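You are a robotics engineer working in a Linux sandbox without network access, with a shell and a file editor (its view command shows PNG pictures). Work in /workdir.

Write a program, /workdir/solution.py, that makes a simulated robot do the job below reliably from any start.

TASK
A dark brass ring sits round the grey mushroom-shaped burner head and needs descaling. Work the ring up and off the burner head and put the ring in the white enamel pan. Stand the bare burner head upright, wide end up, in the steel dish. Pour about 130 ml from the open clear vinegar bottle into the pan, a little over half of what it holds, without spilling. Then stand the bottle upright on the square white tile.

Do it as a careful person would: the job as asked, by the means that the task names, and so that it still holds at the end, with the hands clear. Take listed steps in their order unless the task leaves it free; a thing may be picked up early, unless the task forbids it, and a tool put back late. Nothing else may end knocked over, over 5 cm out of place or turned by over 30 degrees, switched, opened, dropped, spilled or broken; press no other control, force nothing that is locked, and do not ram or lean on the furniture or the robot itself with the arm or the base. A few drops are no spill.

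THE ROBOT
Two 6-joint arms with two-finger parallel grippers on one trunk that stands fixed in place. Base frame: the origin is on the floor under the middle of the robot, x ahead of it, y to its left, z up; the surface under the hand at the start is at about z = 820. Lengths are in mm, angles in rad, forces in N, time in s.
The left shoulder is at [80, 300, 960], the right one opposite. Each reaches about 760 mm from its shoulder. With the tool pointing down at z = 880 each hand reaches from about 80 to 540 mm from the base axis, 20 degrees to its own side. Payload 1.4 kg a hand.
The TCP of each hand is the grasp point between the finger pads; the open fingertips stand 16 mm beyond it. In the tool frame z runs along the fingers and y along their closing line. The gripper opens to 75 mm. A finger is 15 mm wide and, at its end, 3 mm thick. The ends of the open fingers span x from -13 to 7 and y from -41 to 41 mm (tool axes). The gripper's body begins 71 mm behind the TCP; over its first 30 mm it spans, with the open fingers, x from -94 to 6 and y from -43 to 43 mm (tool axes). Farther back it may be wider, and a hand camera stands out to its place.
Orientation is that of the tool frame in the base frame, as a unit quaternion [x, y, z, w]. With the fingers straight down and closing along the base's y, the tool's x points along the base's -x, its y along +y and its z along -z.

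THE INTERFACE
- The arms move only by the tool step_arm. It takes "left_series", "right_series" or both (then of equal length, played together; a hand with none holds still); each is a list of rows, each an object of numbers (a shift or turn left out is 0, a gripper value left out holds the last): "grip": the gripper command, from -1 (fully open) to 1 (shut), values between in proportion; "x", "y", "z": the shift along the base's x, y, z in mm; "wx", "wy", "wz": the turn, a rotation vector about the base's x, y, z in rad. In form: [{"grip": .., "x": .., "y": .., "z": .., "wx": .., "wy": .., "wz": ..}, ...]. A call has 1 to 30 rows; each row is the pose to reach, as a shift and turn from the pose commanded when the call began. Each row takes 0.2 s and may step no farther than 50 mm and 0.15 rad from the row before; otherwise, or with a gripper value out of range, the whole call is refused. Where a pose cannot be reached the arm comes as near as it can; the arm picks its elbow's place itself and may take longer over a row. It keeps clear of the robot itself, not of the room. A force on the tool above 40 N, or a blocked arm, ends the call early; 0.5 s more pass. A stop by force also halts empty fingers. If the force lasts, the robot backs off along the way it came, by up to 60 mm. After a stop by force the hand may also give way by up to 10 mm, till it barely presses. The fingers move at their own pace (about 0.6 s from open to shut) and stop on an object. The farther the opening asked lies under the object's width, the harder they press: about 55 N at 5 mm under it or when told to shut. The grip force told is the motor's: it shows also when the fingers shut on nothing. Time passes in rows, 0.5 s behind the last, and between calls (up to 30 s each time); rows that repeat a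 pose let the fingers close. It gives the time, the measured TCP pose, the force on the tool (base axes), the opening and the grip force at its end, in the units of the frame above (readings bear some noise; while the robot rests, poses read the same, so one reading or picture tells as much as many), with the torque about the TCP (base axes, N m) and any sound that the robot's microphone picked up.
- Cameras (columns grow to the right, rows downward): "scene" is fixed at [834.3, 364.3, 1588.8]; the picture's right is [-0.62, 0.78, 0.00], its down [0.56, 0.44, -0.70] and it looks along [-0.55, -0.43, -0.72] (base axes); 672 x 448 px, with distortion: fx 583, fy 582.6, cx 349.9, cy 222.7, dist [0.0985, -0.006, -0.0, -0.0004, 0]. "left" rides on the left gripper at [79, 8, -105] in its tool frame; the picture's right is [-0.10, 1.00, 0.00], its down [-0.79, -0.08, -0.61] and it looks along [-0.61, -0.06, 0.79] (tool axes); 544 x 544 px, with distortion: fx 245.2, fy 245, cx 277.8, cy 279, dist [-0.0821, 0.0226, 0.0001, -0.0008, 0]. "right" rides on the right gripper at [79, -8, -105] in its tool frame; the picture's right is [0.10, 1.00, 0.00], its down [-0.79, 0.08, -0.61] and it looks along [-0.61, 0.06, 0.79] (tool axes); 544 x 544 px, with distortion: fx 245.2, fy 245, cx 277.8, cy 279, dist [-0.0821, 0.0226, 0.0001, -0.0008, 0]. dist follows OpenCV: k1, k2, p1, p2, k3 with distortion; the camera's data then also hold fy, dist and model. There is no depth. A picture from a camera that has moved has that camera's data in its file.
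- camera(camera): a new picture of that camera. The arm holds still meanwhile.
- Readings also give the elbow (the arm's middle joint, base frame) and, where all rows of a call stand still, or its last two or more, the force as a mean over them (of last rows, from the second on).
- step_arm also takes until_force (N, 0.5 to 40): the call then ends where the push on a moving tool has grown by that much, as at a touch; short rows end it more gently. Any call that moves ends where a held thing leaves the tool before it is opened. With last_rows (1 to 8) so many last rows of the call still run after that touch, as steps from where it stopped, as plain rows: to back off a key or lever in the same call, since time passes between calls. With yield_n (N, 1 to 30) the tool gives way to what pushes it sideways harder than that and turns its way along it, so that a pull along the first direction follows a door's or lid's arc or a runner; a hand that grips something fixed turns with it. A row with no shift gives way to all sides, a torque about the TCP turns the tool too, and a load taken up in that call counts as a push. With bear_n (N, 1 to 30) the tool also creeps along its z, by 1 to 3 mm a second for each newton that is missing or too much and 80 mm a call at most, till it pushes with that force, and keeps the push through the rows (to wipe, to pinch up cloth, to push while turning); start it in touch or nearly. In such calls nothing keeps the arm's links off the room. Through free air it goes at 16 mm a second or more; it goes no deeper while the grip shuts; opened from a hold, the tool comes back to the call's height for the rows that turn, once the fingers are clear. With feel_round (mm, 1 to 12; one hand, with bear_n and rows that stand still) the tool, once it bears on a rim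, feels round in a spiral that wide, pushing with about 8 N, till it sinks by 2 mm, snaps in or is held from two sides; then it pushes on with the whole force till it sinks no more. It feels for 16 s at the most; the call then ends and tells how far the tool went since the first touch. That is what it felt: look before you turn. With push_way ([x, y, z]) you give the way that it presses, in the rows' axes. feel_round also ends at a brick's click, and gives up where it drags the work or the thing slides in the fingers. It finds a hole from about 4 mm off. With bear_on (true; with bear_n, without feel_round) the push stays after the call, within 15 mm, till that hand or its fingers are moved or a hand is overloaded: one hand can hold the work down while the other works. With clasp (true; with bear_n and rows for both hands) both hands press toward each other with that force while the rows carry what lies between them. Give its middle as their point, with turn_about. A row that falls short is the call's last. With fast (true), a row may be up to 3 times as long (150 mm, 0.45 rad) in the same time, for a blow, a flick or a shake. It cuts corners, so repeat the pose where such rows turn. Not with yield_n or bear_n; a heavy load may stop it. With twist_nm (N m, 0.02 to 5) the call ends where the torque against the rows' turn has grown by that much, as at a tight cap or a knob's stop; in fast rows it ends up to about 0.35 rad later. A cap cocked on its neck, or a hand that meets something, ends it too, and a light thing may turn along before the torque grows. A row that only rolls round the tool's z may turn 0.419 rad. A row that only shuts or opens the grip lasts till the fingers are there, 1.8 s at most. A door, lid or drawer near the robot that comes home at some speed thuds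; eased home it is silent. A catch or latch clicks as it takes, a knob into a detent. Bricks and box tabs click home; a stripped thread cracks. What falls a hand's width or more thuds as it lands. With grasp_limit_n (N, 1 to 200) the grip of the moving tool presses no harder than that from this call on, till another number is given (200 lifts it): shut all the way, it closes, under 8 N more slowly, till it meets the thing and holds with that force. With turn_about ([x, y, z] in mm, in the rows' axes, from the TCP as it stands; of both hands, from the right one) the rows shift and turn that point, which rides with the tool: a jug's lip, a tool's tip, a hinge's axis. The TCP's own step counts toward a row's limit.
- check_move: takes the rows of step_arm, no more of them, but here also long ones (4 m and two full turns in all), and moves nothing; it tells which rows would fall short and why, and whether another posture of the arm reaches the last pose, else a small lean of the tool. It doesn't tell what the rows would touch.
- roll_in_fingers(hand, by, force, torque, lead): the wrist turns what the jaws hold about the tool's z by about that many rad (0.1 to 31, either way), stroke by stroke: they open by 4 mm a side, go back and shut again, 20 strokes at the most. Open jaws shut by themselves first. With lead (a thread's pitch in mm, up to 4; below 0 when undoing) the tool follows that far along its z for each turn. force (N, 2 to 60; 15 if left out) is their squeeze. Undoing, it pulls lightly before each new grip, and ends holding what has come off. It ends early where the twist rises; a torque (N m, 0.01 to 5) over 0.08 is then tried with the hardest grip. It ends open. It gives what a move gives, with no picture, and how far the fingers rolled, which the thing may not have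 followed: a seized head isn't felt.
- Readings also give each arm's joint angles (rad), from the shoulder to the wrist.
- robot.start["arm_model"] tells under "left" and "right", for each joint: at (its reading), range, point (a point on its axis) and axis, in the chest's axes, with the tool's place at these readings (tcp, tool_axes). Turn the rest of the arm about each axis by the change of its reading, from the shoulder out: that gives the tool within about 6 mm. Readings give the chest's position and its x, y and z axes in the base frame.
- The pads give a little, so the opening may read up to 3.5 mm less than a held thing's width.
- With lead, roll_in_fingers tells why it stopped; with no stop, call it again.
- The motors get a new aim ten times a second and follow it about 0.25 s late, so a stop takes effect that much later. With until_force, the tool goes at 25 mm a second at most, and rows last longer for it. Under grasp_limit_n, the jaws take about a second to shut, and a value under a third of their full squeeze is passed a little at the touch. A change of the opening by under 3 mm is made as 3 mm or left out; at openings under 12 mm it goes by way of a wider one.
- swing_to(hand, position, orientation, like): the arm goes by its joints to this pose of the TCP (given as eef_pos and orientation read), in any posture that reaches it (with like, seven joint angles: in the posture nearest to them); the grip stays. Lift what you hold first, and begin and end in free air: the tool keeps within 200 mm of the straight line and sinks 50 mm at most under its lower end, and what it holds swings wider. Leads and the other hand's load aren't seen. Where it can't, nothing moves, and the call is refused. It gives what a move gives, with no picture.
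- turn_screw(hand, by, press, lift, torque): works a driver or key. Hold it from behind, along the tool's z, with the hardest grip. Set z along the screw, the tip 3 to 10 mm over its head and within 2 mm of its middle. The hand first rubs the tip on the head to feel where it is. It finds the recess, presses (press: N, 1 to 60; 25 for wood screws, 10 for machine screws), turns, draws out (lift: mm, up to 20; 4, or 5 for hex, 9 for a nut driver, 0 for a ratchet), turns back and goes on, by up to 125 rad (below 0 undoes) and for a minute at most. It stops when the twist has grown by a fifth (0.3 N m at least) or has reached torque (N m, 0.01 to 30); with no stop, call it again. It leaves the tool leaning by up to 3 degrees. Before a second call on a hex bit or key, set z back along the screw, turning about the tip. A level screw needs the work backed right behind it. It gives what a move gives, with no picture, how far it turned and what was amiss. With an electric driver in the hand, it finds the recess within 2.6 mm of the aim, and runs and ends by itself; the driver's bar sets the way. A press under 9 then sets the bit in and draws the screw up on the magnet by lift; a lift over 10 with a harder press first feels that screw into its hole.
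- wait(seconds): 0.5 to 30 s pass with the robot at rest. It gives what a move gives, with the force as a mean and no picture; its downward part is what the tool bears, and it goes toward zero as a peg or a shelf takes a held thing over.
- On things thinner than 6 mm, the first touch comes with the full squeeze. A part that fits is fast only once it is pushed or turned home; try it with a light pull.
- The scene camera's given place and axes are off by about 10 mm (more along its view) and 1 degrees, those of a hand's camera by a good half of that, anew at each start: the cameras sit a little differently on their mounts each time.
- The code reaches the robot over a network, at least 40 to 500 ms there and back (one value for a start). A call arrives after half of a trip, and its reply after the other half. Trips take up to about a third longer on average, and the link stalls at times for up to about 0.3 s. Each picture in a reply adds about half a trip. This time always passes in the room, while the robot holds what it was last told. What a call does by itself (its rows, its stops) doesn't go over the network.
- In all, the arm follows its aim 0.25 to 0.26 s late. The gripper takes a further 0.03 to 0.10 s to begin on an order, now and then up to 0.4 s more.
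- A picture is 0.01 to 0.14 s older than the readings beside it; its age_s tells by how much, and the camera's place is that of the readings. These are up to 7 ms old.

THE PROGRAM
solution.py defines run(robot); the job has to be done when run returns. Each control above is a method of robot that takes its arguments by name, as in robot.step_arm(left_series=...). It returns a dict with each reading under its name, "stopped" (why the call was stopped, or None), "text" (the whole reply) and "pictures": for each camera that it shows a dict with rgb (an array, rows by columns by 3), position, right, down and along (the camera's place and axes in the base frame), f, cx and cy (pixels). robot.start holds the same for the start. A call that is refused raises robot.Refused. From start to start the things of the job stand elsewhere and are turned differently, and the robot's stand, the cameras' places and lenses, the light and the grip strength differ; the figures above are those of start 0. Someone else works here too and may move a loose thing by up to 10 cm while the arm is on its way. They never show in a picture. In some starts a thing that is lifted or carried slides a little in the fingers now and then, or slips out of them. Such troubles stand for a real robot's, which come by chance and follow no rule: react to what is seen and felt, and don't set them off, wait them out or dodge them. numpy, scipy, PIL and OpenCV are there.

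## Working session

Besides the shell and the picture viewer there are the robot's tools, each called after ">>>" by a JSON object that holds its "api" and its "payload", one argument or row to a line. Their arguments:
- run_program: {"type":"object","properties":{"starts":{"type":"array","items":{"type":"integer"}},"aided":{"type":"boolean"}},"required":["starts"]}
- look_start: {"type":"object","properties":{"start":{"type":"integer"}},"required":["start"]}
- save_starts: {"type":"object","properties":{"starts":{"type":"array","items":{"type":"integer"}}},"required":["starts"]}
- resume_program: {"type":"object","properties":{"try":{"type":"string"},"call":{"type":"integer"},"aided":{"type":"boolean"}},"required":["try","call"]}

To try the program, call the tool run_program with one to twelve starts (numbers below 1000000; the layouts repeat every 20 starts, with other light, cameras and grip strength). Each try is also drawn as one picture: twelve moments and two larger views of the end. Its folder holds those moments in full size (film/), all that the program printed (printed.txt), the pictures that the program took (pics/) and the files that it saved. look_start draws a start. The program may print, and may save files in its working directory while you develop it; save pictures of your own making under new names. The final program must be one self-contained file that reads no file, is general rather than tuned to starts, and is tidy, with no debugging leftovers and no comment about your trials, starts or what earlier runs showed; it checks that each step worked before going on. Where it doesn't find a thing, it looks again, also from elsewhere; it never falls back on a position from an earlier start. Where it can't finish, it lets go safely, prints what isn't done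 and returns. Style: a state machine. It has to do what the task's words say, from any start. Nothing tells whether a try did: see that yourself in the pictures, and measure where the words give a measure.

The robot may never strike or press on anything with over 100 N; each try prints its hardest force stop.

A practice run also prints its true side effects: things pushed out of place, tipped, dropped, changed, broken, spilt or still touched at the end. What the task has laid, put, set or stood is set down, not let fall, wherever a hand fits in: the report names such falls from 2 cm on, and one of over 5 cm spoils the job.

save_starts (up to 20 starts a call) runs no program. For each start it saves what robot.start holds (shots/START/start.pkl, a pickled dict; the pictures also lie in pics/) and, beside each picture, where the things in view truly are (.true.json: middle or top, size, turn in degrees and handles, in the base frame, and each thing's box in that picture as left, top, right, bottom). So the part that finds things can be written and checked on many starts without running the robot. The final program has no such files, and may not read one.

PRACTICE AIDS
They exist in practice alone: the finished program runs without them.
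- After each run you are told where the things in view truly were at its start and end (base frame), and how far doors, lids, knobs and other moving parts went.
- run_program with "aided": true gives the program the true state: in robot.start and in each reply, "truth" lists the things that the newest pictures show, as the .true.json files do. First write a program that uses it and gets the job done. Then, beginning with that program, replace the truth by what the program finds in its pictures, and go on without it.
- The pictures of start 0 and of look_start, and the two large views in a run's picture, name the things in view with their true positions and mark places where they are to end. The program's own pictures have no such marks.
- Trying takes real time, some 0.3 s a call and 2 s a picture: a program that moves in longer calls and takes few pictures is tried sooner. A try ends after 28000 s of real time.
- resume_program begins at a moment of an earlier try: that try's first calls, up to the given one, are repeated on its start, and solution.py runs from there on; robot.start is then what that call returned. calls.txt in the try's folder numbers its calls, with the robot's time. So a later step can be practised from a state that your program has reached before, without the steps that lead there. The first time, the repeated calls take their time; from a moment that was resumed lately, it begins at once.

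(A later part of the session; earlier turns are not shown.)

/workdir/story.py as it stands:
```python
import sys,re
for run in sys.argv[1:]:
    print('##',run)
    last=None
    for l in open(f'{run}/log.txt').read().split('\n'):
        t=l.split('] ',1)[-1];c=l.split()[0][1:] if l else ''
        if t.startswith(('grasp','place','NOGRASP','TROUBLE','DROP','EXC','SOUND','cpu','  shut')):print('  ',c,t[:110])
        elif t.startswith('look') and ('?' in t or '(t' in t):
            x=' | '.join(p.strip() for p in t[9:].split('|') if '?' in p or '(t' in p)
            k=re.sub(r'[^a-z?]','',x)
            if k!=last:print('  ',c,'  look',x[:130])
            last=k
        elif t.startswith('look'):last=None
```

```bash
cd /workdir; cat p4_plan.py
```

```text
# -------------------------------------------------------------------------------- planning

# A way to take a thing: height of the grip over its foot, how far beyond the TCP that point lies,
# the thing's width there, the opening, from how far back and up the hand moves in, the pitches
# of the fingers against the thing's foot (over 90: the camera on top) and their roll, in degrees.
# The first way is the usual one; the others reach down to a thing that has fallen.
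Grasp = collections.namedtuple("Grasp", "height beyond width opening back up pitches roll",
                               defaults=(0,))
ANY_PITCH = (45, 135, 55, 125, 35, 145, 20, 160, 6, 174)
GRASPS = {"ring": (Grasp(26, 7, 67.5, OPEN, 55, 10, (50, 55, 45, 40, 35)),
                   Grasp(26, 7, 67.5, OPEN, 0, 55, ANY_PITCH),
                   Grasp(17.6, 30, 34, 52, 0, 40, (0, 180), roll=90)),
          "head": (Grasp(33, 2, 46.5, OPEN, 50, 10, (50, 55, 60, 45, 40, 35)),
                   Grasp(41.5, 5, 46.5, 56, 0, 45, ANY_PITCH),
                   Grasp(2, 6, 39, 48, 0, 40, (-35, -145, -45, -135, -20, -160, 0, 180))),
          "bottle": (Grasp(85, -2, 60.5, OPEN, 65, 10, (20, 15, 10)),)}
Hold = collections.namedtuple("Hold", "hand grasp held")        # held: the thing in the tool frame
ROOM = 18.0             # clearance that is thought ample
TOUCH = 2.5             # clearance under which a thin wall may run through a finger
HOPELESS = -18.0        # merit (clearance less the cost of an awkward way) that rules a way out
# Places to look from, as for Hand.station. An idle hand is parked at the first.
LOOKOUTS = ((320, 15, 1060, 55, 12), (400, 28, 1070, 45, 0), (420, 0, 1060, 48, 5),
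            (330, 30, 1080, 50, 25))
CLUTTER = 75.0          # height over the table that the tipped bottle keeps


def swivels(limit):
    return np.radians(np.arange(-limit, limit + 1, 10))


def planned_hold(name, grasp, pitch):
    """The thing in the tool frame as it should lie after a grasp at this pitch."""
    R = tool_axes(0.0, np.radians(pitch)) @ turn(np.radians(grasp.roll) * UP)
    return Thing(name, R.T @ (-grasp.height * UP) + [0, 0, grasp.beyond], R.T)


def holding_pose(held, thing, spin):
    """The tool's pose that lays the held thing on this one, the fingers at this angle round it."""
    axis = held.R[:, 2]
    ahead = unit(UP - axis[2] * axis)
    R = thing.R @ turn(spin * UP) @ np.array([ahead, np.cross(axis, ahead), axis])
    return thing.p - R @ held.p, R


def shifted(pose, back=0.0, up=0.0):
    """The pose moved level against the way the fingers point, and up."""
    p, R = pose
    return p - back * heading(bearing_of(R[:, 2])) + up * UP, R


def drawn_back(pose, back, up):
    """The pose shifted so that neither finger comes nearer to what lies between them."""
    p, R = shifted(pose, back)
    return p + up * unit(UP - R[2, 1] * R[:, 1]), R


def within_reach(hand, pose):
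    """The pose, with the fingers raised toward the level as far as is needed to reach it."""
    p, R = pose
    outward = hand.bearing(p)
    for bearing, angle in itertools.product((bearing_of(R[:, 2]), outward), np.arange(0, 19, 3)):
        eased = turn(-np.radians(angle) * heading(bearing + np.pi / 2)) @ R
        if hand.reaches((p + 6 * heading(outward), eased)):
            return p, eased
    return pose


def pouring_pose(hand, pan, way, tilt):
    """The tool's pose that holds the bottle at this tilt with its mouth over the pan."""
    bearing, twist, rise = way
    R = turn(hand.sign * tilt * heading(bearing))
    z = max(CLUTTER + HEIGHT["bottle"] * R[2, 2] + RADIUS["bottle"] * np.sin(tilt),
            112 + rise + 125 * R[2, 2])
    mouth = pan.p + 12 * hand.sign * heading(bearing + np.pi / 2) + z * UP
    bottle = Thing("bottle", mouth - HEIGHT["bottle"] * R[:, 2], R)
    return holding_pose(hand.held, bottle, bearing - hand.sign * twist)


def best_of(options, enough=ROOM):
    """Of (cost, function that gives a clearance and a result): the best merit and its result."""
    best = HOPELESS, None
    for cost, option in sorted(options, key=lambda pair: pair[0]):
        if best[0] >= min(enough, ROOM - cost):
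            break
        room, result = option()
        if min(room, ROOM) - cost > best[0]:
            best = min(room, ROOM) - cost, result
    return best


class Planner:
    """Chooses poses and ways that keep a hand clear of the things and of the other arm."""

    def __init__(self, world, ahead=False):
        self.world = world
        self.ahead = ahead      # whether it plans for later, when the other hand is parked

    def room(self, hand, poses, width, held=None, ignored=()):
        """The clearance at each of the poses, or None if one of them is out of reach."""
        joints = list(itertools.takewhile(lambda q: q is not None, map(hand.joints, poses)))
        if len(joints) < len(poses):
            return None
        other = self.world.other(hand)
        other_q = other.joints(other.station(*LOOKOUTS[0])) if self.ahead else other.q
        other_points, other_radii = self.solid(
            other, other.balls(other.width, None if self.ahead else other.held),
            other.pose_at(other_q, other.error), other_q)
        things = [thing for thing in self.world.things() if thing.name not in ignored]
        balls, rooms = hand.balls(width, held), []
        for pose, q in zip(poses, joints):
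            points, radii = self.solid(hand, balls, pose, q)
            distances = [points[:, 2] - TABLE, (cdist(points, other_points) - other_radii).min(1) - 15,
                         *(thing.distance(points) for thing in things)]
            rooms.append((np.min(distances, 0) - radii).min())
        return np.array(rooms)

    def least_room(self, hand, poses, width, held=None, ignored=()):
        if not all(map(hand.reaches, poses)):
            return -np.inf
        return self.room(hand, poses, width, held, ignored).min()

    @staticmethod
    def solid(hand, balls, pose, q):
        links = hand.link_points(q)
        return (np.vstack([balls[0] @ pose[1].T + pose[0], links]),
                np.r_[balls[1], np.full(len(links), LINK_RADIUS)])

    def pour(self, hand):
        """Bearing of the tipping axis, twist of the hand about the bottle, and extra height."""
        pan = self.world.thing("pan")
        outward = hand.bearing(pan.p)

        def option(*way):
            poses = [pouring_pose(hand, pan, way, tilt)
                     for tilt in np.radians((0, 20, 40, 60, 75, 85, 92, 100))]
            farther = poses[-2][0] + 8 * heading(outward), poses[-2][1]
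            return self.least_room(hand, [*poses, farther], hand.width, hand.held), way

        merit, way = best_of(
            (6 * abs(swivel) + 0.2 * rise - twist, functools.partial(option, outward + swivel, twist, rise))
            for swivel, twist, rise in itertools.product(swivels(50), np.radians((20, 10, 0)), (0, 12, 24)))
        if merit < -5:
            raise Trouble("the bottle cannot be tipped over the pan")
        return way

    def watch(self, hand):
        """Waypoints to where this hand's camera looks into the pan, or None."""
        middle = self.world.thing("pan").p + 25 * UP

        def option(bearing, distance, slope, pitch):
            R = tool_axes(bearing, pitch)
            eye = middle + distance * (np.sin(slope) * UP - np.cos(slope) * heading(bearing))
            pose = eye - R @ hand.mount[0], R
            room = self.least_room(hand, [pose], hand.width) - 15
            way = room > 0 and self.route(hand, pose)
            return room if way else -np.inf, way

        return best_of(
            (3 * abs(swivel) + 0.03 * distance - 10 * pitch,
             functools.partial(option, hand.bearing(middle) + swivel, distance, slope, pitch))
            for swivel, distance, (slope, pitch) in itertools.product(
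                swivels(50), (260, 290, 320, 360, 400), np.radians(((44, 54), (38, 48), (38, 43)))))[1]

    def route(self, hand, goal):
        """Waypoints from where the hand is to the goal, or None."""
        start, q = hand.pose(), hand.joints(goal)
        if q is None:
            return None
        middle = between(start, goal, 0.5)
        if gap(start, goal)[1] > 1:
            middle = middle[0], hand.pose_at((hand.q + q) / 2, hand.error)[1]
        options = [[goal]]
        low, high = sorted((start[0][2], goal[0][2]))
        for level, pull in itertools.product((low, *(high + np.array([0, 35, 70, 110, 150]))),
                                             (0, 70, 140, 210)):
            pulled = middle[0] - pull * heading(hand.bearing(middle[0])), middle[1]
            over = [shifted(pose, up=level - pose[0][2]) for pose in (start, pulled, goal)]
            options += [[over[1], goal], [*over, goal]] + [[over[0], over[2], goal]] * (not pull)
        options.sort(key=lambda way: sum(gap(a, b)[0] + 30 for a, b in zip([start] + way, way)))
        best = -10.0, None
        for way in options:
            way = [within_reach(hand, pose) for pose in way[:-1]] + [goal]
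            poses = [between(a, b, share) for a, b in zip([start] + way, way)
                     for share in np.linspace(0, 1, 2 + int(span(a, b) / 20))]
            rooms = self.room(hand, poses, hand.width, hand.held)
            if rooms is None:
                continue
            points = np.array([p for p, _ in poses])
            needed = np.minimum(*(rooms[end] - 2 + 0.2 * np.linalg.norm(points - points[end], axis=1)
                                  for end in (0, -1)))
            merit = (rooms - np.minimum(needed, ROOM)).min()
            if merit > best[0]:
                best = merit, way
            if merit >= 0:
                break
        return best[1]


class Transfer:
    """The search for grasps, and if need be stopovers, that stand one thing on its target."""

    def __init__(self, world, name, target):
        self.world, self.name, self.target = world, name, target
        self.planner = Planner(world, ahead=True)
        across = 5.0 if name == "bottle" else 1.0       # cost of a target on the other hand's side
        self.holds = [(0.4 * rank + across * (hand.sign * self.world.thing(target).p[1] < 0),
                       Hold(hand, grasp, planned_hold(name, grasp, pitch)))
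                      for grasp in GRASPS[name] for rank, pitch in enumerate(grasp.pitches)
                      for hand in self.world.hands.values()]
        self.stopovers = self.free_places()
        self.counts = range(3 if name in ON_SIDE else 1)        # of stopovers that may be made
        self.access, self.take, self.place = map(functools.lru_cache(None),
                                                 (self.access, self.take, self.place))

    def free_places(self):
        """(Cost, thing) for places between the other things, near the robot, where it can rest."""
        others = [thing for thing in self.world.things() if thing.name != self.name]
        xs, ys, _ = np.transpose([other.p for other in others])
        spots = [np.array([x, y, TABLE]) for x in min(xs) + np.array([0, 50])
                 for y in np.arange(min(ys), max(ys), 30)]
        spots = [spot for spot in spots if all(
            flat_distance(spot, other.p) > RADIUS[other.name] + RADIUS[self.name] + 25 for other in others)]
        places = []
        for hand in self.world.hands.values():
            for rank, spot in enumerate(sorted(spots, key=lambda spot: flat_distance(spot, hand.base))[:3]):
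                places.append((rank, laid(self.name, spot)))
                if self.name in ON_SIDE:
                    places += [(rank + 1, laid(self.name, spot, ON_SIDE[self.name], yaw))
                               for yaw in hand.bearing(spot) + np.radians((90, -90, 60, -60, 120, -120))]
        return places

    def spins(self, hold, thing, offsets, ignored, least=-np.inf):
        """Options for each angle of the fingers round a thing, with the hand at these offsets."""
        hand, grasp, held = hold
        usual = grasp is GRASPS[self.name][0]
        natural = bearing_of((0.1 * heading(hand.bearing(thing.p)) - UP) @ thing.R)

        def option(spin):
            pose = holding_pose(held, thing, spin)
            room = self.planner.least_room(hand, [drawn_back(pose, *offset) for offset in offsets],
                                           grasp.opening, ignored=ignored)
            merit = room if usual else 5 * (room - 6)
            return merit if room > least else -np.inf, (thing, spin)

        limit = 50 if usual or grasp.roll else 180 if abs(thing.R[2, 2]) > 0.6 else 20
        return [((2 if limit == 180 else 6) * abs(swivel), functools.partial(option, natural + swivel))
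                for swivel in swivels(limit)]

    def access(self, hold, thing):
        """Merit, and thing and spin, of the best way to get the fingers round a thing at rest."""
        back, up = hold.grasp.back, hold.grasp.up
        if back and not thing.stands():
            return HOPELESS, None
        ignored = ("ring", "head") if self.name == "ring" and self.world.ringed() else (self.name,)
        offsets = *spaced([(back, up), (0, 0)], 8.0), (-0.15 * back, 0), (0, 25)
        return best_of(self.spins(hold, thing, offsets, ignored, TOUCH))

    def take(self, thing, stopovers, any_grasp=True):
        """Merit, and hold and spin, of the best way to take a thing for so many stopovers."""
        def option(hold):
            merit, way = self.access(hold, thing)
            return (min(merit, self.place(hold, stopovers)[0]), (hold, way[1])) if way else (merit, None)

        return best_of([(cost, functools.partial(option, hold)) for cost, hold in self.holds
                        if any_grasp or hold.grasp is GRASPS[self.name][0]], 10.0 if any_grasp else ROOM)

    def place(self, hold, stopovers):
        """Merit, and thing and spin, of the best place for the held thing, with so many to follow."""
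        if stopovers:
            def option(place):
                merit, way = self.access(hold, place)
                return min(merit, self.take(place, stopovers - 1)[0]) if way else merit, way

            return best_of([(cost, functools.partial(option, place)) for cost, place in self.stopovers], 8.0)
        foot = self.world.thing(self.target).p + FLOOR[self.target] * UP
        outward = hold.hand.bearing(foot)
        offsets = ((-4, 0), (70, 0)) if self.name == "bottle" else ((-4, 0),)
        nearer = ((0, 0), (8, 8)) if self.target == "tile" else ((0, 0), (10, 1.5), (20, 3))
        options = []
        for (shift, cost), tilt in itertools.product(nearer, (0, 5, 10) if self.name == "ring" else (0,)):
            thing = laid(self.name, foot - shift * heading(outward), tilt, outward + np.pi)
            options += [(cost + 0.5 * tilt + more, option)
                        for more, option in self.spins(hold, thing, offsets, (self.name,))]
        return best_of(options)

    @staticmethod
    def plainest(searches, demands=(0.0, HOPELESS / 2, HOPELESS)):
        """The way of the first search that finds a clear one, else a tight one, else any, or None."""
        for needed in demands:
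            for search_way in searches:
                merit, way = search_way()
                if merit > needed:
                    return way
        return None

    def first_grasp(self, only_if_easy):
        """The hold and spin to take the thing with, or None."""
        thing = self.world.thing(self.name)
        searches = [functools.partial(self.take, thing, 0, False),
                    *(functools.partial(self.take, thing, count) for count in self.counts)]
        return self.plainest(searches[:3], (7.0,)) if only_if_easy else self.plainest(searches)

    def next_place(self, hold):
        """Where to set the held thing down, and the spin, or None."""
        return self.plainest([functools.partial(self.place, hold, count) for count in self.counts])

    def any_place(self, hold):
        return best_of((cost, functools.partial(self.access, hold, place))
                       for cost, place in self.stopovers)[1]
```

```bash
cd /workdir; cat p5_job.py; cat dev_main.py; cat levels.py
```

```text
# --------------------------------------------------------------------------------- pouring

WANTED = 130.0          # ml
FLOW = 14.0             # ml that leave the bottle for each further degree of tilt
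ONSET = 83.3            # degrees of tilt at which a bottle of the nominal fill begins to pour
DRY_TILT = 68.0         # degrees of tilt at which it is far from pouring
FILL_SPREAD, GAUGE_SPREAD = 20.0, 12.0      # ml
# How far the brass seems to begin above its dry foot (mm), and the volume in the pan (ml).
GAUGE = ((0.0, 1.0, 2.6, 3.7, 4.8, 9.3, 14.0), (0.0, 50.0, 78.0, 105.0, 130.0, 208.0, 290.0))


def brass_level(view, ring):
    """Height over the ring's foot from which its far inner wall shows as brass, or None."""
    heights = np.arange(-8, 28, 0.25)
    around = heading(bearing_of(ring.p - view.p) + np.radians(np.arange(-36, 37, 1.5)))
    colour = view.sample(view.project(ring.p + 33 * around + heights[:, None, None] * UP))
    yellow = np.median((colour[..., :2].mean(2) - colour[..., 2]) / (colour.mean(2) + 0.05), 1)
    low, brass = np.argmin(yellow[heights < 16]), np.median(yellow[heights > 16])
    if brass - yellow[low] < 0.1:
        return None
    half = (brass + yellow[low]) / 2
    k = low + np.argmax(yellow[low:] > half)
    return np.interp(half, yellow[k - 1:k + 1], heights[k - 1:k + 1])


class Dose:
    """How much has been poured, from the bottle's tilt and from the pool's depth at the ring."""

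    def __init__(self):
        self.tilt = DRY_TILT    # the greatest tilt so far, in degrees
        self.dry_level = None
        self.onsets = []        # what each sight of the pool says about the onset
        self.done = False

    def note(self, tilt, level):
        self.tilt = max(self.tilt, tilt)
        if level is None or self.dry_level is None:
            return
        seen = np.interp(level - self.dry_level, *GAUGE)
        if max(seen, self.volume()) > 65:
            self.onsets.append(self.tilt - seen / FLOW)

    def onset(self):
        if not self.onsets:
            return ONSET
        trust = FILL_SPREAD ** 2 / (FILL_SPREAD ** 2 + GAUGE_SPREAD ** 2)
        return ONSET + trust * np.clip(np.mean(self.onsets[-3:]) - ONSET, -6.0, 6.0)

    def volume(self):
        return FLOW * max(self.tilt - self.onset(), 0.0)

    def next_tilt(self):
        """The tilt to go to next, or None if there is enough in the pan."""
        missing = self.onset() + WANTED / FLOW - self.tilt
        if missing < 0.35:
            return None
        return self.tilt + (missing if missing < 1.6 else min(0.55 * missing, 6.0))


# ------------------------------------------------------------------------------------- job

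STEPS = (("ring", "pan"), ("head", "dish"), ("bottle", "tile"))
LIFT = {"ring": 75.0, "head": 55.0, "bottle": 60.0}
WITHIN = {"pan": 50.0, "dish": 45.0, "tile": 15.0}      # how far off its middle a thing may stand
PATIENCE = 3            # times that the same trouble is borne
MOST_STATES = 200


class Job:
    """The state machine. Each state is a method that returns the next one."""

    def __init__(self, robot):
        self.robot = robot
        self.world = World(robot)
        self.planner = Planner(self.world)
        self.dose = Dose()
        self.hand = self.world.hands["right"]       # the hand at work
        self.name, self.target = STEPS[0]           # the thing that it moves, and where to
        self.grasp = GRASPS[self.name][0]           # and how it takes it
        self.way = None                             # the planner's choice for the present move
        self.planned_for = {}                       # the things as they were at that choice
        self.planned_hold = None                    # and how the held one lay in the fingers
        self.origin = None                          # the held thing where it was taken, and the spin
        self.watching = False                       # whether the free hand looks into the pan
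        self.placed = set()

    def run(self):
        state, troubles = self.begin, collections.Counter()
        for count in itertools.count():
            try:
                state = state()
            except Trouble as trouble:
                print(f"{state.__name__}: {trouble}")
                troubles[state, self.name] += 1
                if state == self.give_up:
                    state = self.report if troubles[state, self.name] > PATIENCE else state
                else:
                    state = self.give_up if troubles[state, self.name] > PATIENCE else self.recover
            if state is None:
                return
            if count > MOST_STATES and state == self.choose:
                state = self.give_up

    # ---- helpers

    def look(self):
        self.world.look(("scene", self.world.other(self.hand).side, self.hand.side))
        if self.hand.held:
            self.check_grip()
            self.world.check_hold(self.hand)

    def grips(self):
        return abs(self.hand.width - self.grasp.width) < 6

    def check_grip(self):
        if not self.grips():
            raise Trouble(f"the {self.name} is not in the fingers")

    def held_thing(self):
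        return self.hand.held.moved(*self.hand.pose())

    def plan(self, way):
        if way is None:
            raise Trouble(f"no hand can bring the {self.name} to the {self.target}")
        self.way = way
        self.planned_for = {thing.name: thing for thing in self.world.things()}
        self.planned_hold = self.hand.held

    def plan_holds(self, needed):
        """Whether the needed thing is still seen, and all things are as they were planned for."""
        def same(now, before, shift, angle):
            return before and np.all(np.less(gap((now.p, now.R), (before.p, before.R)), (shift, angle)))

        held, before = self.hand.held, self.planned_hold
        if held and (np.linalg.norm(held.p - before.p) > 8 or held.R[:, 2] @ before.R[:, 2] < 0.997):
            return False
        return self.world.knows(needed) and all(
            same(thing, self.planned_for.get(thing.name), 12, 0.3) for thing in self.world.things())

    def travel(self, hand, goal):
        waypoints = self.planner.route(hand, goal)
        if waypoints is None:
            raise Trouble(f"the {hand.side} hand has no free way")
        hand.glide(waypoints, 90.0 if hand.held else 130.0)

    def park(self, hand, lookout=0):
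        goal = hand.station(*LOOKOUTS[lookout])
        if hand.held and self.name == "bottle":
            bearing = bearing_of(goal[1][:, 2])
            foot = (goal[0] + 60 * heading(bearing)) * [1, 1, 0] + (TABLE + 90) * UP
            goal = holding_pose(hand.held, Thing("bottle", foot), bearing)
        if span(hand.pose(), goal) > 30:
            self.travel(hand, goal)

    def withdraw(self):
        """Opens the fingers and takes them off the thing that they were at."""
        hand = self.hand
        hand.open(min(max(self.grasp.opening, hand.width + 12), OPEN))
        back, up = (70, 10) if self.name == "bottle" else (0.2 * self.grasp.back, 65)
        if hand.pose()[0][2] < TABLE + 200:
            hand.glide([within_reach(hand, shifted(hand.pose(), back, up))], 40.0, 0.0)

    def is_right(self, name, target):
        """Whether a thing is seen to be where and how the job wants it."""
        if not (self.world.knows(name) and self.world.knows(target)):
            return False
        thing = self.world.thing(name)
        return (flat_distance(thing.middle(), self.world.thing(target).p) < WITHIN[target]
                and (thing.stands() or name == "ring"))

    def needed(self):
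        """The things that the next move cannot do without."""
        names = [self.target] if self.hand.held else [self.name, self.target]
        return names + ["pan"] * (self.name == "bottle" and not self.dose.done)

    def transfer(self):
        return Transfer(self.world, self.name, self.target)

    def grasp_pose(self):
        hold, spin = self.way
        return holding_pose(hold.held, self.world.thing(self.name), spin)

    def place_pose(self):
        place, spin = self.way
        drift = self.world.thing(self.target).p - self.planned_for[self.target].p
        return holding_pose(self.hand.held, place.shifted(drift), spin)

    def lower(self, pose):
        """Lowers the held thing until it rests at this pose of the hand."""
        self.hand.glide([shifted(pose, up=12)], 40.0)
        self.hand.settle(shifted(pose, up=10))
        self.hand.glide([shifted(pose, up=-4)], 20.0, 0.0)

    def pour_pose(self, tilt):
        return pouring_pose(self.hand, self.world.thing("pan"), self.way, np.radians(tilt))

    def tip_to(self, tilt, rate):
        """Tips the bottle at a rate in degrees a second; a long turn also corrects its place."""
        now, (p, R) = self.held_thing().tilt(), self.hand.pose()
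        planned = self.pour_pose(now)
        shift, twist = p - planned[0], turn_vector(R @ planned[1].T)
        poses = []
        for next_tilt in np.linspace(now, tilt, 2 + int(abs(tilt - now) / (0.2 * rate)))[1:]:
            p, R = self.pour_pose(next_tilt)
            kept = np.interp(abs(next_tilt - now), (8.0, 30.0), (1.0, 0.0))
            poses.append((p + kept * shift, turn(kept * twist) @ R))
        self.hand.follow(poses, trimmed=True)

    def bottle_is_tipped(self):
        return self.name == "bottle" and self.held_thing().tilt() > 20

    def pool_level(self):
        """Looks into the pan with the free hand: where the brass begins, if that can be told."""
        view = self.world.glance(self.world.other(self.hand).side, "pan")
        if view is None:
            raise Trouble("the pan is no longer under the bottle")
        if self.watching and self.is_right("ring", "pan") and self.world.thing("ring").stands():
            return brass_level(view, self.world.thing("ring"))
        return None

    # ---- states

    def begin(self):
        for hand in self.world.hands.values():
            hand.glide([within_reach(hand, shifted(hand.pose(), up=80)), hand.station(*LOOKOUTS[0])])
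        self.world.look(("scene",), ("pan", "ring"))
        return self.survey

    def survey(self):
        """Looks from one place after another until all things that are still to move are found."""
        wanted = set(NAMES) - self.placed - {self.hand.held and self.name}
        for lookout in range(len(LOOKOUTS)):
            for hand in self.world.hands.values():
                self.park(hand, lookout)
            self.look()
            if all(map(self.world.knows, wanted)):
                break
        for name in self.needed():
            if not self.world.knows(name):
                raise Trouble(f"the {name} is not to be seen")
        return self.choose

    def choose(self):
        """Picks the first step that is not done. A thing that fell into place is set down anew."""
        if not self.hand.held:
            for self.name, self.target in STEPS:
                seen = self.world.knows(self.name) and self.world.knows(self.target)
                if seen and not self.is_right(self.name, self.target):
                    self.placed.discard(self.name)
                if self.name not in self.placed:
                    break
            else:
                return self.report
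        if not all(map(self.world.knows, self.needed())):
            return self.survey
        if not self.hand.held:
            return self.approach
        return self.bring_bottle if self.name == "bottle" and not self.dose.done else self.carry

    def approach(self):
        """Brings the open fingers near the thing, looking twice on the way."""
        fell_in = self.name != "bottle" and self.is_right(self.name, self.target)
        way = self.transfer().first_grasp(only_if_easy=fell_in)
        if fell_in and way is None:
            self.placed.add(self.name)
            return self.choose
        self.plan(way)
        self.hand, self.grasp, _ = way[0]
        hand, back, up = self.hand, self.grasp.back, self.grasp.up
        self.park(self.world.other(hand))
        hand.open(self.grasp.opening)
        for offset in ((1.2 * back, up + 50), (back, up)):
            self.travel(hand, within_reach(hand, drawn_back(self.grasp_pose(), *offset)))
            self.look()
            if not self.plan_holds(self.name):
                return self.choose
        return self.take

    def take(self):
        hand, pose = self.hand, self.grasp_pose()
        hand.settle(drawn_back(pose, self.grasp.back, self.grasp.up))
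        hand.glide([pose], 40.0)
        hand.settle(pose)
        hand.shut()
        if not self.grips() or hand.width > self.grasp.width + 2.7:
            self.world.doubted.add(self.name)
            raise Trouble(f"the fingers did not shut on the {self.name} alone")
        hand.held, self.origin = self.way[0].held, (self.world.thing(self.name), self.way[1])
        self.world.take_up(self.name)
        return self.lift

    def lift(self):
        hand = self.hand
        goal = within_reach(hand, shifted(hand.pose(), up=LIFT[self.name]))
        hand.glide([goal], 35.0, WEIGHT[self.name] - 0.01 * self.dose.volume() * (self.name == "bottle"))
        self.look()
        return self.choose

    def bring_bottle(self):
        """Brings the upright bottle to the pan."""
        self.park(self.world.other(self.hand))
        self.plan(self.planner.pour(self.hand))
        self.travel(self.hand, self.pour_pose(0.0))
        self.look()
        return self.tip_bottle if self.plan_holds("pan") else self.choose

    def tip_bottle(self):
        """Tips the bottle to short of pouring and sets the other hand to watch the pan."""
        watcher = self.world.other(self.hand)
        self.tip_to(DRY_TILT, 12.0)
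        waypoints = self.planner.watch(watcher)
        self.watching = waypoints is not None
        if self.watching:
            watcher.glide(waypoints, 130.0)
        self.look()
        if not self.plan_holds("pan"):
            return self.right_bottle
        if self.dose.tilt == DRY_TILT:
            self.dose.dry_level = self.pool_level()
        return self.pour

    def pour(self):
        """Tips the bottle a little farther and sees what has run out."""
        tilt = self.dose.next_tilt()
        if tilt is None:
            self.dose.done = True
            return self.right_bottle
        self.tip_to(tilt, 3.0)
        self.world.read(self.robot.wait(seconds=3.5 if tilt > ONSET - 3 else 1.5))
        self.check_grip()
        self.dose.note(self.held_thing().tilt(), self.pool_level())
        return self.pour

    def right_bottle(self):
        if self.held_thing().tilt() > DRY_TILT:
            self.tip_to(DRY_TILT, 10.0)
        self.park(self.world.other(self.hand))
        self.tip_to(0.0, 14.0)
        self.hand.weight = WEIGHT["bottle"] - 0.01 * self.dose.volume()
        self.look()
        return self.choose

    def carry(self):
        """Brings the held thing over its target, or over a place from where to take it anew."""
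        hand = self.hand
        self.park(self.world.other(hand))
        self.plan(self.transfer().next_place(Hold(hand, self.grasp, hand.held)))
        up = HEIGHT[self.target] - FLOOR[self.target] + 22
        self.travel(hand, within_reach(hand, shifted(self.place_pose(), up=up)))
        self.look()
        return self.set_down if self.plan_holds(self.target) else self.choose

    def set_down(self):
        self.lower(self.place_pose())
        return self.release

    def release(self):
        self.world.let_go(self.held_thing(), 4.0)
        if self.is_right(self.name, self.target):
            self.placed.add(self.name)
        self.withdraw()
        self.look()
        self.park(self.hand)
        self.look()
        return self.choose

    def recover(self):
        """Gets back to a state from which the next step can be chosen."""
        hand = self.hand
        if hand.held and self.grips():
            if self.bottle_is_tipped():
                return self.right_bottle
            hand.glide([within_reach(hand, shifted(hand.pose(), up=25))], 40.0)
            self.look()
            return self.choose
        if hand.held:
            self.world.let_go(self.held_thing(), 30.0)
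            self.world.doubted.add(self.name)
        self.withdraw()
        return self.survey

    def give_up(self):
        """Sets down what is held, wherever there is room, and takes the hand away."""
        hand = self.hand
        if hand.held and self.grips():
            if self.bottle_is_tipped():
                self.tip_to(0.0, 10.0)
            way = self.transfer().any_place(Hold(hand, self.grasp, hand.held)) or self.origin
            pose = holding_pose(hand.held, *way)
            self.travel(hand, within_reach(hand, shifted(pose, up=40)))
            self.lower(pose)
        self.withdraw()
        return self.report

    def report(self):
        for name, target in STEPS:
            if not self.is_right(name, target):
                print(f"Not done, or not seen to be: the {name} at the {target}.")
        if not self.dose.done:
            print("Not done: the pouring.")
        print(f"About {self.dose.volume():.0f} ml have been poured.")


def run(robot):
    Job(robot).run()
import sys; sys.path.insert(0,'/workdir')
import devwrap
def run(robot): devwrap.drive(robot)
import sys
from rec import *
def wall(v,b,zs=np.arange(112,15,-.25),angs=np.radians(np.arange(-60,60,1.)),r=29.5):
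    e=b.to_local(v.p);P=b.to_base(r*heading(bearing_of(e)+angs)[None]+zs[:,None,None]*UP)
    a=v.sample(v.project(P));g=a.mean(2);g=(g-cv2.GaussianBlur(g,(0,0),14))*5+.5
    im=np.ascontiguousarray((np.clip(np.dstack([g]*3),0,1)*255).astype(np.uint8))
    for z in range(20,112,10):
        y=int((112-z)*4);im[y,:10]=im[y,-10:]=(0,0,255);cv2.putText(im,str(z),(11,y+4),0,.33,(0,0,255),1)
    return im
if __name__=='__main__':
    ims=[]
    for run in sys.argv[1:]:
        V=[v for v in views(run) if v.camera=='right' and 'bottle' in v.held]
        for v in([v for v in V if v.tag=='bring_bottle'][0],[v for v in V if v.tag=='carry'][-1]):
            im=wall(v,v.held['bottle']);cv2.putText(im,run[9:],(45,12),0,.45,(255,0,0),1);ims.append(im)
    n=12
    while len(ims)>n and len(ims)%n:ims.append(ims[0]*0)
    cv2.imwrite('v/a.png',np.vstack([np.hstack(ims[i:i+n]) for i in range(0,len(ims),n)]))
```

```bash
cd /workdir; cat rec.py; cat devwrap.py; cat runs/017_start43/printed.txt | head -40; python story.py runs/017_start43 2>&1 | head -80
```

```text
import pickle,cv2,numpy as np
from core import *
np.set_printoptions(precision=1,suppress=True,linewidth=200)
def views(run,want=None):
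    st,calls,ex=pickle.load(open(f'runs/{run}/rec.pkl','rb'));V=[]
    import glob,os
    files=sorted([f for f in glob.glob(f'runs/{run}/pics/*.png') if not os.path.basename(f).startswith('000')],key=lambda f:int(os.path.basename(f).split('_')[0]))
    cams=[i for i,c in enumerate(calls) if c[0]=='camera'];fn=dict(zip(cams,files))
    for e in ex:
        if 'p' not in e or (want and e['call']+1 not in want):continue
        pic=calls[e['call']][2]['pictures'][e['cam']]
        if 'rgb' not in pic:pic={**pic,'rgb':cv2.imread(fn[e['call']])[...,::-1]}
        v=View(e['cam'],pic);v.p,v.R,v.free=e['p'],e['R'],e['free'] if e['free'].shape[-1]>100 and e['free'].ndim==2 else cv2.imdecode(e['free'],0);v.rgb=pic['rgb'];v.tag=e['tag'];v.call=e['call']+1
        v.things={n:Thing(n,p,R) for n,p,R in e['things']};v.held={n:Thing(n,p,R) for n,p,R in e['held']};v.clock=e['clock'];v.truth=e['truth'];v.doubted=e['doubted'];V.append(v)
    return V
def drawn(v,gamma=1.):
    im=np.ascontiguousarray(((v.rgb[...,::-1]/255.)**gamma*255).astype(np.uint8));T=[*v.things.values(),*v.held.values()]
    for t in T:
        l,_,_=v.edges(t,T,7.)
        for u in v.project(t.to_base(l)):cv2.circle(im,tuple(int(round(x)) for x in u),0,(0,0,255) if t.name not in v.doubted else (255,0,255),1)
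    if v.camera!='scene':im=np.ascontiguousarray(im[::-1,::-1])
    cv2.putText(im,f'{v.call} {v.tag} {v.camera}',(3,14),0,.5,(0,255,255),1);return im
if __name__=='__main__':
    import sys
    V={v.call:v for v in views(sys.argv[1],list(map(int,sys.argv[2:])))};ims=[drawn(V[int(c)]) for c in sys.argv[2:]]
    ims=[cv2.copyMakeBorder(i,0,544-i.shape[0],0,672-i.shape[1],0) if any(j.shape[1]>544 for j in ims) else i for i in ims];n=min(3,len(ims))
    while len(ims)%n:ims.append(ims[0]*0)
    cv2.imwrite('v/a.png',np.vstack([np.hstack(ims[i:i+n]) for i in range(0,len(ims),n)]))
"""dev wrapper: records all calls, logs estimates against truth (aided), prints a short log"""
import sys,pickle,time,traceback,numpy as np,cv2
import core
TN={'brass collar':'ring','stove burner head':'head','enamel soaking pan':'pan','steel parts dish':'dish','vinegar bottle':'bottle','glue drip tile':'tile'}
np.set_printoptions(precision=1,suppress=True,linewidth=200)
class Rec:
    def __init__(s,robot):
        s._r=robot;s.start=robot.start;s.Refused=robot.Refused;s.calls=[];s.truth={};s.clock=0;s.note(robot.start);s.lines=[];s.extra=[];s.views=[];s.state='';s.tamper=None;s.job=None
    def note(s,rep):
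        for t in rep.get('truth') or []:
            if t['name'] in TN:s.truth[TN[t['name']]]=t
        s.clock=rep.get('clock',s.clock)
    def log(s,*a): s.lines.append('[%d %.0fs] '%(len(s.calls),s.clock)+' '.join(map(str,a)))
    def __getattr__(s,n):
        f=getattr(s._r,n)
        def g(**k):
            rep=(s.tamper(n,k,f) if s.tamper else None) or f(**k);s.note(rep)
            s.calls.append((n,k,{**rep,'pictures':{c:{a:b for a,b in p.items() if a!='rgb'} for c,p in (rep.get('pictures') or {}).items()}}))
            if rep.get('stopped'):s.log('STOPPED',rep['stopped'])
            snd=[l for l in rep.get('text','').split('\n') if 'sound' in l]
            if snd:s.log('SOUND',snd)
            return rep
        return g
def wrap(cls,n,f):
    o=getattr(cls,n);o=getattr(o,'orig',o)
    def g(*a,**k):
        r=o(*a,**k);f(a,r);return r
    g.orig=o;g.__name__=n;setattr(cls,n,g)
def foot(t): return np.array([*t['centre'][:2],t['foot_top_z'][0]])
def instrument(R):
    def looked(a,r):
        w=a[0];views=[w.views[c] for c in a[1]];o=[]
        for t in w.things():
            e=''
            if t.name in R.truth:e='%+.0f%+.0f'%tuple((t.middle()-R.truth[t.name]['centre'])[:2])+('(t%.0f/%s z%+.0f)'%(t.tilt(),R.truth[t.name].get('tilt'),t.middle()[2]-R.truth[t.name]['centre'][2]) if t.tilt()>1 or (R.truth[t.name].get('tilt') or 0)>3 else '')
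            elif t.tilt()>1:e='(t%.0f)'%t.tilt()
            th=w.things(None,False)
            o.append('%s%s %s %s'%(t.name,'?'*(t.name in w.doubted),e,'/'.join('%.0f:%.0f'%(100*s,10*h) if h>.1 else '-' for s,h in (v.support(t,th) for v in views))))
        R.log('look',''.join(c[0] for c in a[1]),' | '.join(o))
    wrap(core.World,'look',looked)
    def held(a,r):
        w,h=a;t=h.held.moved(*h.pose());tr=R.truth.get(t.name)
        c=t.to_base(core.HEIGHT[t.name]/2*core.UP)
        R.log('hold',t.name,'w',h.width,'p',h.held.p,'axis',np.degrees(np.arctan2(-h.held.R[2,2],-h.held.R[0,2])).round(1),np.degrees(h.held.R[1,2]).round(1),'tilt %.1f'%t.tilt(),'sup %.2f'%w.views[h.side].support(t)[0],*(('err',c-tr['centre'],'true tilt',tr.get('tilt')) if tr else ()))
    wrap(core.World,'check_hold',held)
    def fg(a,r):
        if r is None:return R.log('NOGRASP')
        h,g,held=r[0];t=a[0].world.thing(a[0].name);Q=core.holding_pose(held,t,r[1])[1]
        R.log('grasp',t.name,t.middle(),'t%.0f'%t.tilt(),h.side,'g%d p%.0f sw%.0f'%(core.GRASPS[t.name].index(g),np.degrees(np.arctan2(-held.R[2,2],-held.R[0,2])),np.degrees(core.bearing_of(Q[:,2])-h.bearing(t.p))))
    wrap(core.Transfer,'first_grasp',fg)
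    wrap(core.Transfer,'next_place',lambda a,r:R.log('place',r and (r[0].middle(),round(r[0].tilt()))))
    def glided(a,r):
        h,g=a[0],a[1][-1];p,Q=h.pose();R.log('  glide',h.side[0],len(a[1]),g[0],'err',p-g[0],np.degrees(core.turn_vector(Q@g[1].T)))
    wrap(core.Hand,'glide',glided)
    def settled(a,r):
        h,g=a[0],a[1];p,Q=h.pose();R.log('  settle',h.side[0],'err',p-g[0],np.degrees(core.turn_vector(Q@g[1].T)))
    wrap(core.Hand,'settle',settled)
    def tipped(a,r):
        j=a[0];p,Q=j.hand.pose();g=j.pour_pose(j.held_thing().tilt());R.log('  tip %.1f -> %.1f'%(a[1],j.held_thing().tilt()),'err',p-g[0],np.degrees(core.turn_vector(Q@g[1].T)),'lead %.0f'%core.gap(j.hand.arm.pose(j.hand.aim),j.hand.arm.pose(j.hand.q))[0],'room %.0f'%j.planner.room(j.hand,[(p,Q)],j.hand.width,j.hand.held)[0])
    wrap(core.Job,'tip_to',tipped)
    wrap(core.Hand,'shut',lambda a,r:R.log('  shut',a[0].width))
    wrap(core.Dose,'note',lambda a,r:R.log('dose tilt %.1f'%a[1],'true',R.truth.get('bottle',{}).get('tilt'),'rise',None if a[2] is None or a[0].dry_level is None else round(a[2]-a[0].dry_level,1),'onsets',np.array(a[0].onsets),'vol %.0f'%a[0].volume()))
    def pictured(a,v):
        w=a[0];R.extra.append(dict(tag=R.state,cam=a[1],call=len(R.calls)-1,view=v,clock=R.clock,truth=dict(R.truth)));R.views.append((R.extra[-1],w))
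    wrap(core.World,'picture',pictured)
    for n in STATES:
        o=getattr(core.Job,n);o=getattr(o,'orig',o)
        def g(j,o=o,n=n):
            R.state=n;R.log('==',n,j.name)
            try:return o(j)
            except core.Trouble as t:R.log('TROUBLE',t);raise
            finally:flush(R);open('log.txt','w').write('\n'.join(R.lines)+'\n')
        g.orig=o;g.__name__=n;setattr(core.Job,n,g)
    for n in('look','glance','check_hold'):
        o=getattr(core.World,n)
        def g(*a,o=o,**k):
            if o.__name__!='check_hold':flush(R)
            r=o(*a,**k);snap(R);return r
        g.orig=o.orig if hasattr(o,'orig') else o;g.__name__=n;setattr(core.World,n,g)
def snap(R):
    for e,w in R.views:
        v=e['view'];e.update(p=v.p,R=v.R,free=cv2.imencode('.png',v.free)[1],things=[(t.name,t.p,t.R) for t in w.things()],doubted=set(w.doubted),held=[(lambda t:(t.name,t.p,t.R))(h.held.moved(*h.pose())) for h in w.hands.values() if h.held])
def flush(R):
    for e,w in R.views:del e['view']
    R.views=[]
STATES='begin survey choose approach take lift bring_bottle tip_bottle pour right_bottle carry set_down release recover give_up report'.split()
def drive(robot,job=None,tamper=None):
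    R=Rec(robot);R.tamper=tamper and tamper(R);instrument(R);t0=time.process_time();J=job or core.Job
    try:
        j=J(R);j.R=R;R.job=j;j.run()
    except Exception: R.log('EXC',traceback.format_exc());print(traceback.format_exc()[-600:])
    flush(R);R.log('cpu %.0f'%(time.process_time()-t0))
    open('log.txt','w').write('\n'.join(R.lines)+'\n')
    pickle.dump(({k:v for k,v in R.start.items() if k!='pictures'},R.calls,R.extra),open('rec.pkl','wb'))

def dropper(names,tumble={}):
    """practice harness: lets go of each of these things once, somewhere in its first carry"""
    def make(R):
        rng=np.random.default_rng(int(R.start['pictures']['scene']['rgb'].sum()));left=set(names);rng2=np.random.default_rng(int(R.start['pictures']['left']['rgb'].sum()))
        def tamper(n,k,f):
            j=R.job
            if n!='step_arm' or R.state!='carry' or j.name not in left or j.hand.side+'_series' not in k:return
            key=j.hand.side+'_series';rows=k[key];left.discard(j.name);at=int(len(rows)*rng.uniform(.15,.8))
            roll=rng2.choice([-1,1])*rng2.uniform(1.2,1.7) if rng2.random()<tumble.get(j.name,0) else 0
            R.log('DROP',j.name,at,len(rows),'roll %.1f'%roll)
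            if roll:
                rep=f(**{key:rows[:at+1]});z=core.Rotation.from_quat(rep[j.hand.side+'_orientation']).as_matrix()[:,2]
                rr=lambda a,**o:dict(zip(('wx','wy','wz'),map(float,a*z)),**o)
                f(**{key:[rr(roll*i/12) for i in range(1,13)]+[rr(roll,grip=-1.)]*4+[rr(roll*i/12) for i in range(11,-1,-1)]})
            else:f(**{key:[{**r,**({'grip':-1.} if i>=at else {})} for i,r in enumerate(rows[:at+3])]})
            rep=dict(f(**{key:[{'grip':1.}]*2}));rep['stopped']='(harness) the held thing left the tool';return rep
        return tamper
    return make
lift: stopped in row 8 (right hand): the held thing left the tool; the commanded pose is now the measured one
take: the left hand cannot reach its aim
About 129 ml have been poured.
## runs/017_start43
   6 grasp ring [549.2  -2.  837.5] t0 right g0 p35 sw-0
   20   shut 68.6
   21 TROUBLE stopped in row 8 (right hand): the held thing left the tool; the commanded pose is now the measured on
   27   look ring +1-5(t8/0 z+3) 79:8/63:9/77:8
   27 grasp ring [549.5  -9.  840.4] t8 left g1 p45 sw62
   35 TROUBLE the left hand cannot reach its aim
   40 grasp ring [549.7  -8.7 838.6] t1 right g0 p35 sw7
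   53   shut 69.0
   57 place (array([681. ,   4.5, 841.5]), 0)
   76 grasp head [551.4  -4.3 845. ] t0 right g0 p50 sw-10
   88   shut 46.4
   92 place (array([496.2, 130.9, 859. ]), 0)
   111 grasp bottle [ 581.7 -165.6  907.5] t0 right g0 p20 sw-0
   123   shut 60.5
   161 place (array([ 468.3, -188.9,  913.5]), 0)
   178 cpu 46
```

```bash
cd /workdir; python levels.py runs/017_start* && echo ok
```

```text
Traceback (most recent call last):
  File "/workdir/levels.py", line 13, in <module>
    V=[v for v in views(run) if v.camera=='right' and 'bottle' in v.held]
                  ~~~~~^^^^^
  File "/workdir/rec.py", line 5, in views
    st,calls,ex=pickle.load(open(f'runs/{run}/rec.pkl','rb'));V=[]
                            ~~~~^^^^^^^^^^^^^^^^^^^^^^^^^^^^
FileNotFoundError: [Errno 2] No such file or directory: 'runs/runs/017_start30/rec.pkl'
```

```bash
cd /workdir; python levels.py $(ls runs | grep ^017) && echo ok; sed -n '/^\[2[0-9] /p;/^\[3[0-9] /p' runs/017_start43/log.txt | cut -c1-260
```

```text
ok
[20 37s]   shut 68.6
[20 37s] == lift ring
[21 40s] STOPPED stopped in row 8 (right hand): the held thing left the tool; the commanded pose is now the measured one
[21 40s] TROUBLE stopped in row 8 (right hand): the held thing left the tool; the commanded pose is now the measured one
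[21 40s] == recover ring
[23 44s]   glide r 1 [538.9 -10.4 970.6] err [ 0.4 -0.8 -6.9] [-0.4  0.6  0. ]
[23 44s] == survey ring
[24 47s]   glide r 1 [ 368.9 -217.  1060. ] err [ 0.1 -0.6  0.3] [-0.  -0.2  0.1]
[27 47s] look slr pan -0-4 89:10/82:9/85:9 | head -0-4 30:3/23:5/25:4 | tile -0-4 93:10/92:10/94:10 | dish -0-4 74:10/83:10/69:10 | bottle +1-4 45:10/62:6/62:10 | ring +1-5(t8/0 z+3) 79:8/63:9/77:8
[27 47s] == choose ring
[27 47s] == approach ring
[27 47s] grasp ring [549.5  -9.  840.4] t8 left g1 p45 sw62
[28 71s]   glide l 1 [536.5  -0.9 957.6] err [0.5 0.9 1.9] [-0.9  0.   0.1]
[31 71s] look srl pan +1-5 89:10/83:9/86:9 | head +1-5 30:3/25:4/35:4 | tile -0-4 93:10/93:10/- | dish +2-5 84:6/81:5/89:7 | bottle +1-4 48:10/64:10/- | ring +0-5(t2/0 z+2) 74:9/83:7/79:6
[32 74s]   glide l 1 [544.  -10.3 907.5] err [-0.3  1.8 -1.5] [-1.1  0.4  0.1]
[35 74s] look srl pan +1-5 89:10/80:6/78:8 | head +1-5 29:2/33:4/39:5 | tile -0-4 93:10/93:10/- | dish +2-5 80:7/77:8/67:6 | bottle +1-4 50:10/63:10/- | ring +0-5 76:6/81:6/76:7
[35 74s] == take ring
[35 74s] TROUBLE the left hand cannot reach its aim
[35 74s] == recover ring
[36 78s]   glide l 1 [544.9  -8.3 971.5] err [ 1.9  0.6 -2.2] [-1.1  0.3  0.2]
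[36 78s] == survey ring
[37 83s]   glide l 1 [ 368.9  217.4 1060. ] err [ 0.   3.4 -2.6] [0.1 0.8 0.5]
```

View /workdir/v/a.png

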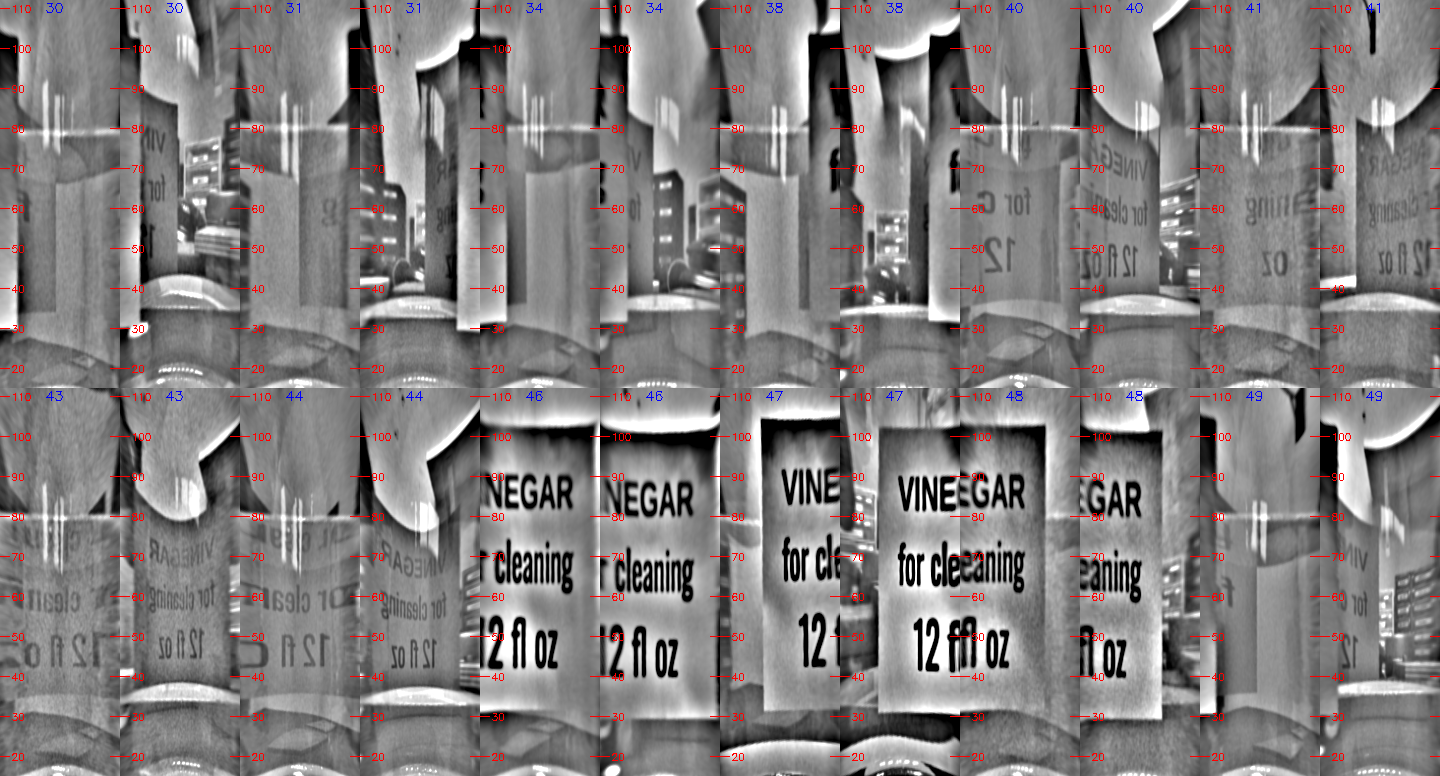

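```bash
cd /workdir; cp core.py old/core_017.py; python -m pyflakes core.py 2>&1 | head; awk 'length>100{print FILENAME": "FNR": "length}' p[1-5]_*.py; cat layouts.py | head -30; ls shots | head -50
```

```text
python3.13: No module named pyflakes
p1_vision.py: 132: 101
p1_vision.py: 236: 108
p1_vision.py: 342: 107
p3_world.py: 50: 101
p3_world.py: 142: 101
p3_world.py: 157: 102
p4_plan.py: 114: 103
p4_plan.py: 142: 108
p4_plan.py: 143: 108
p4_plan.py: 164: 103
p4_plan.py: 191: 101
p4_plan.py: 224: 108
p4_plan.py: 227: 108
p4_plan.py: 231: 105
p4_plan.py: 248: 103
p4_plan.py: 264: 105
p4_plan.py: 267: 105
p4_plan.py: 270: 102
p4_plan.py: 276: 109
p4_plan.py: 282: 106
p4_plan.py: 290: 102
p5_job.py: 85: 101
p5_job.py: 134: 104
p5_job.py: 137: 101
p5_job.py: 227: 101
p5_job.py: 297: 105
import json,pickle,numpy as np
NAMES={'brass collar':'ring','stove burner head':'head','enamel soaking pan':'pan','steel parts dish':'dish','vinegar bottle':'bottle','glue drip tile':'tile','vinegar bottle cap':'cap'}
def truth(s):
    T={}
    for c in ['left','right','scene']:
        for t in json.load(open(f'/workdir/shots/{s}/pics/000_{c}.true.json'))['things']: T[NAMES.get(t['name'],t['name'])]=t
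    return T
if __name__=='__main__':
    for s in range(20):
        T=truth(s);b=np.array(T['ring']['centre'][:2]) if 'ring' in T else np.array(T['head']['centre'][:2])
        st=pickle.load(open(f'shots/{s}/start.pkl','rb'))
        print(s,b,*[f"{n}{(np.array(T[n]['centre'][:2])-b).astype(int).tolist()}" for n in('pan','dish','bottle','tile','cap') if n in T],np.round(st['chest position']),np.round(st['pictures']['scene']['position']))
    T=truth(1);b=np.array(T['ring']['centre'])*[1,1,0]
    for n,t in T.items(): print(n,np.array(t['centre'])-b,t['size'],t.get('yaw'))
    st=pickle.load(open(f'shots/1/start.pkl','rb'));print(st['arm_model']['right'])
0
1
10
11
12
13
14
15
16
17
18
19
2
3
4
5
6
7
8
9
```

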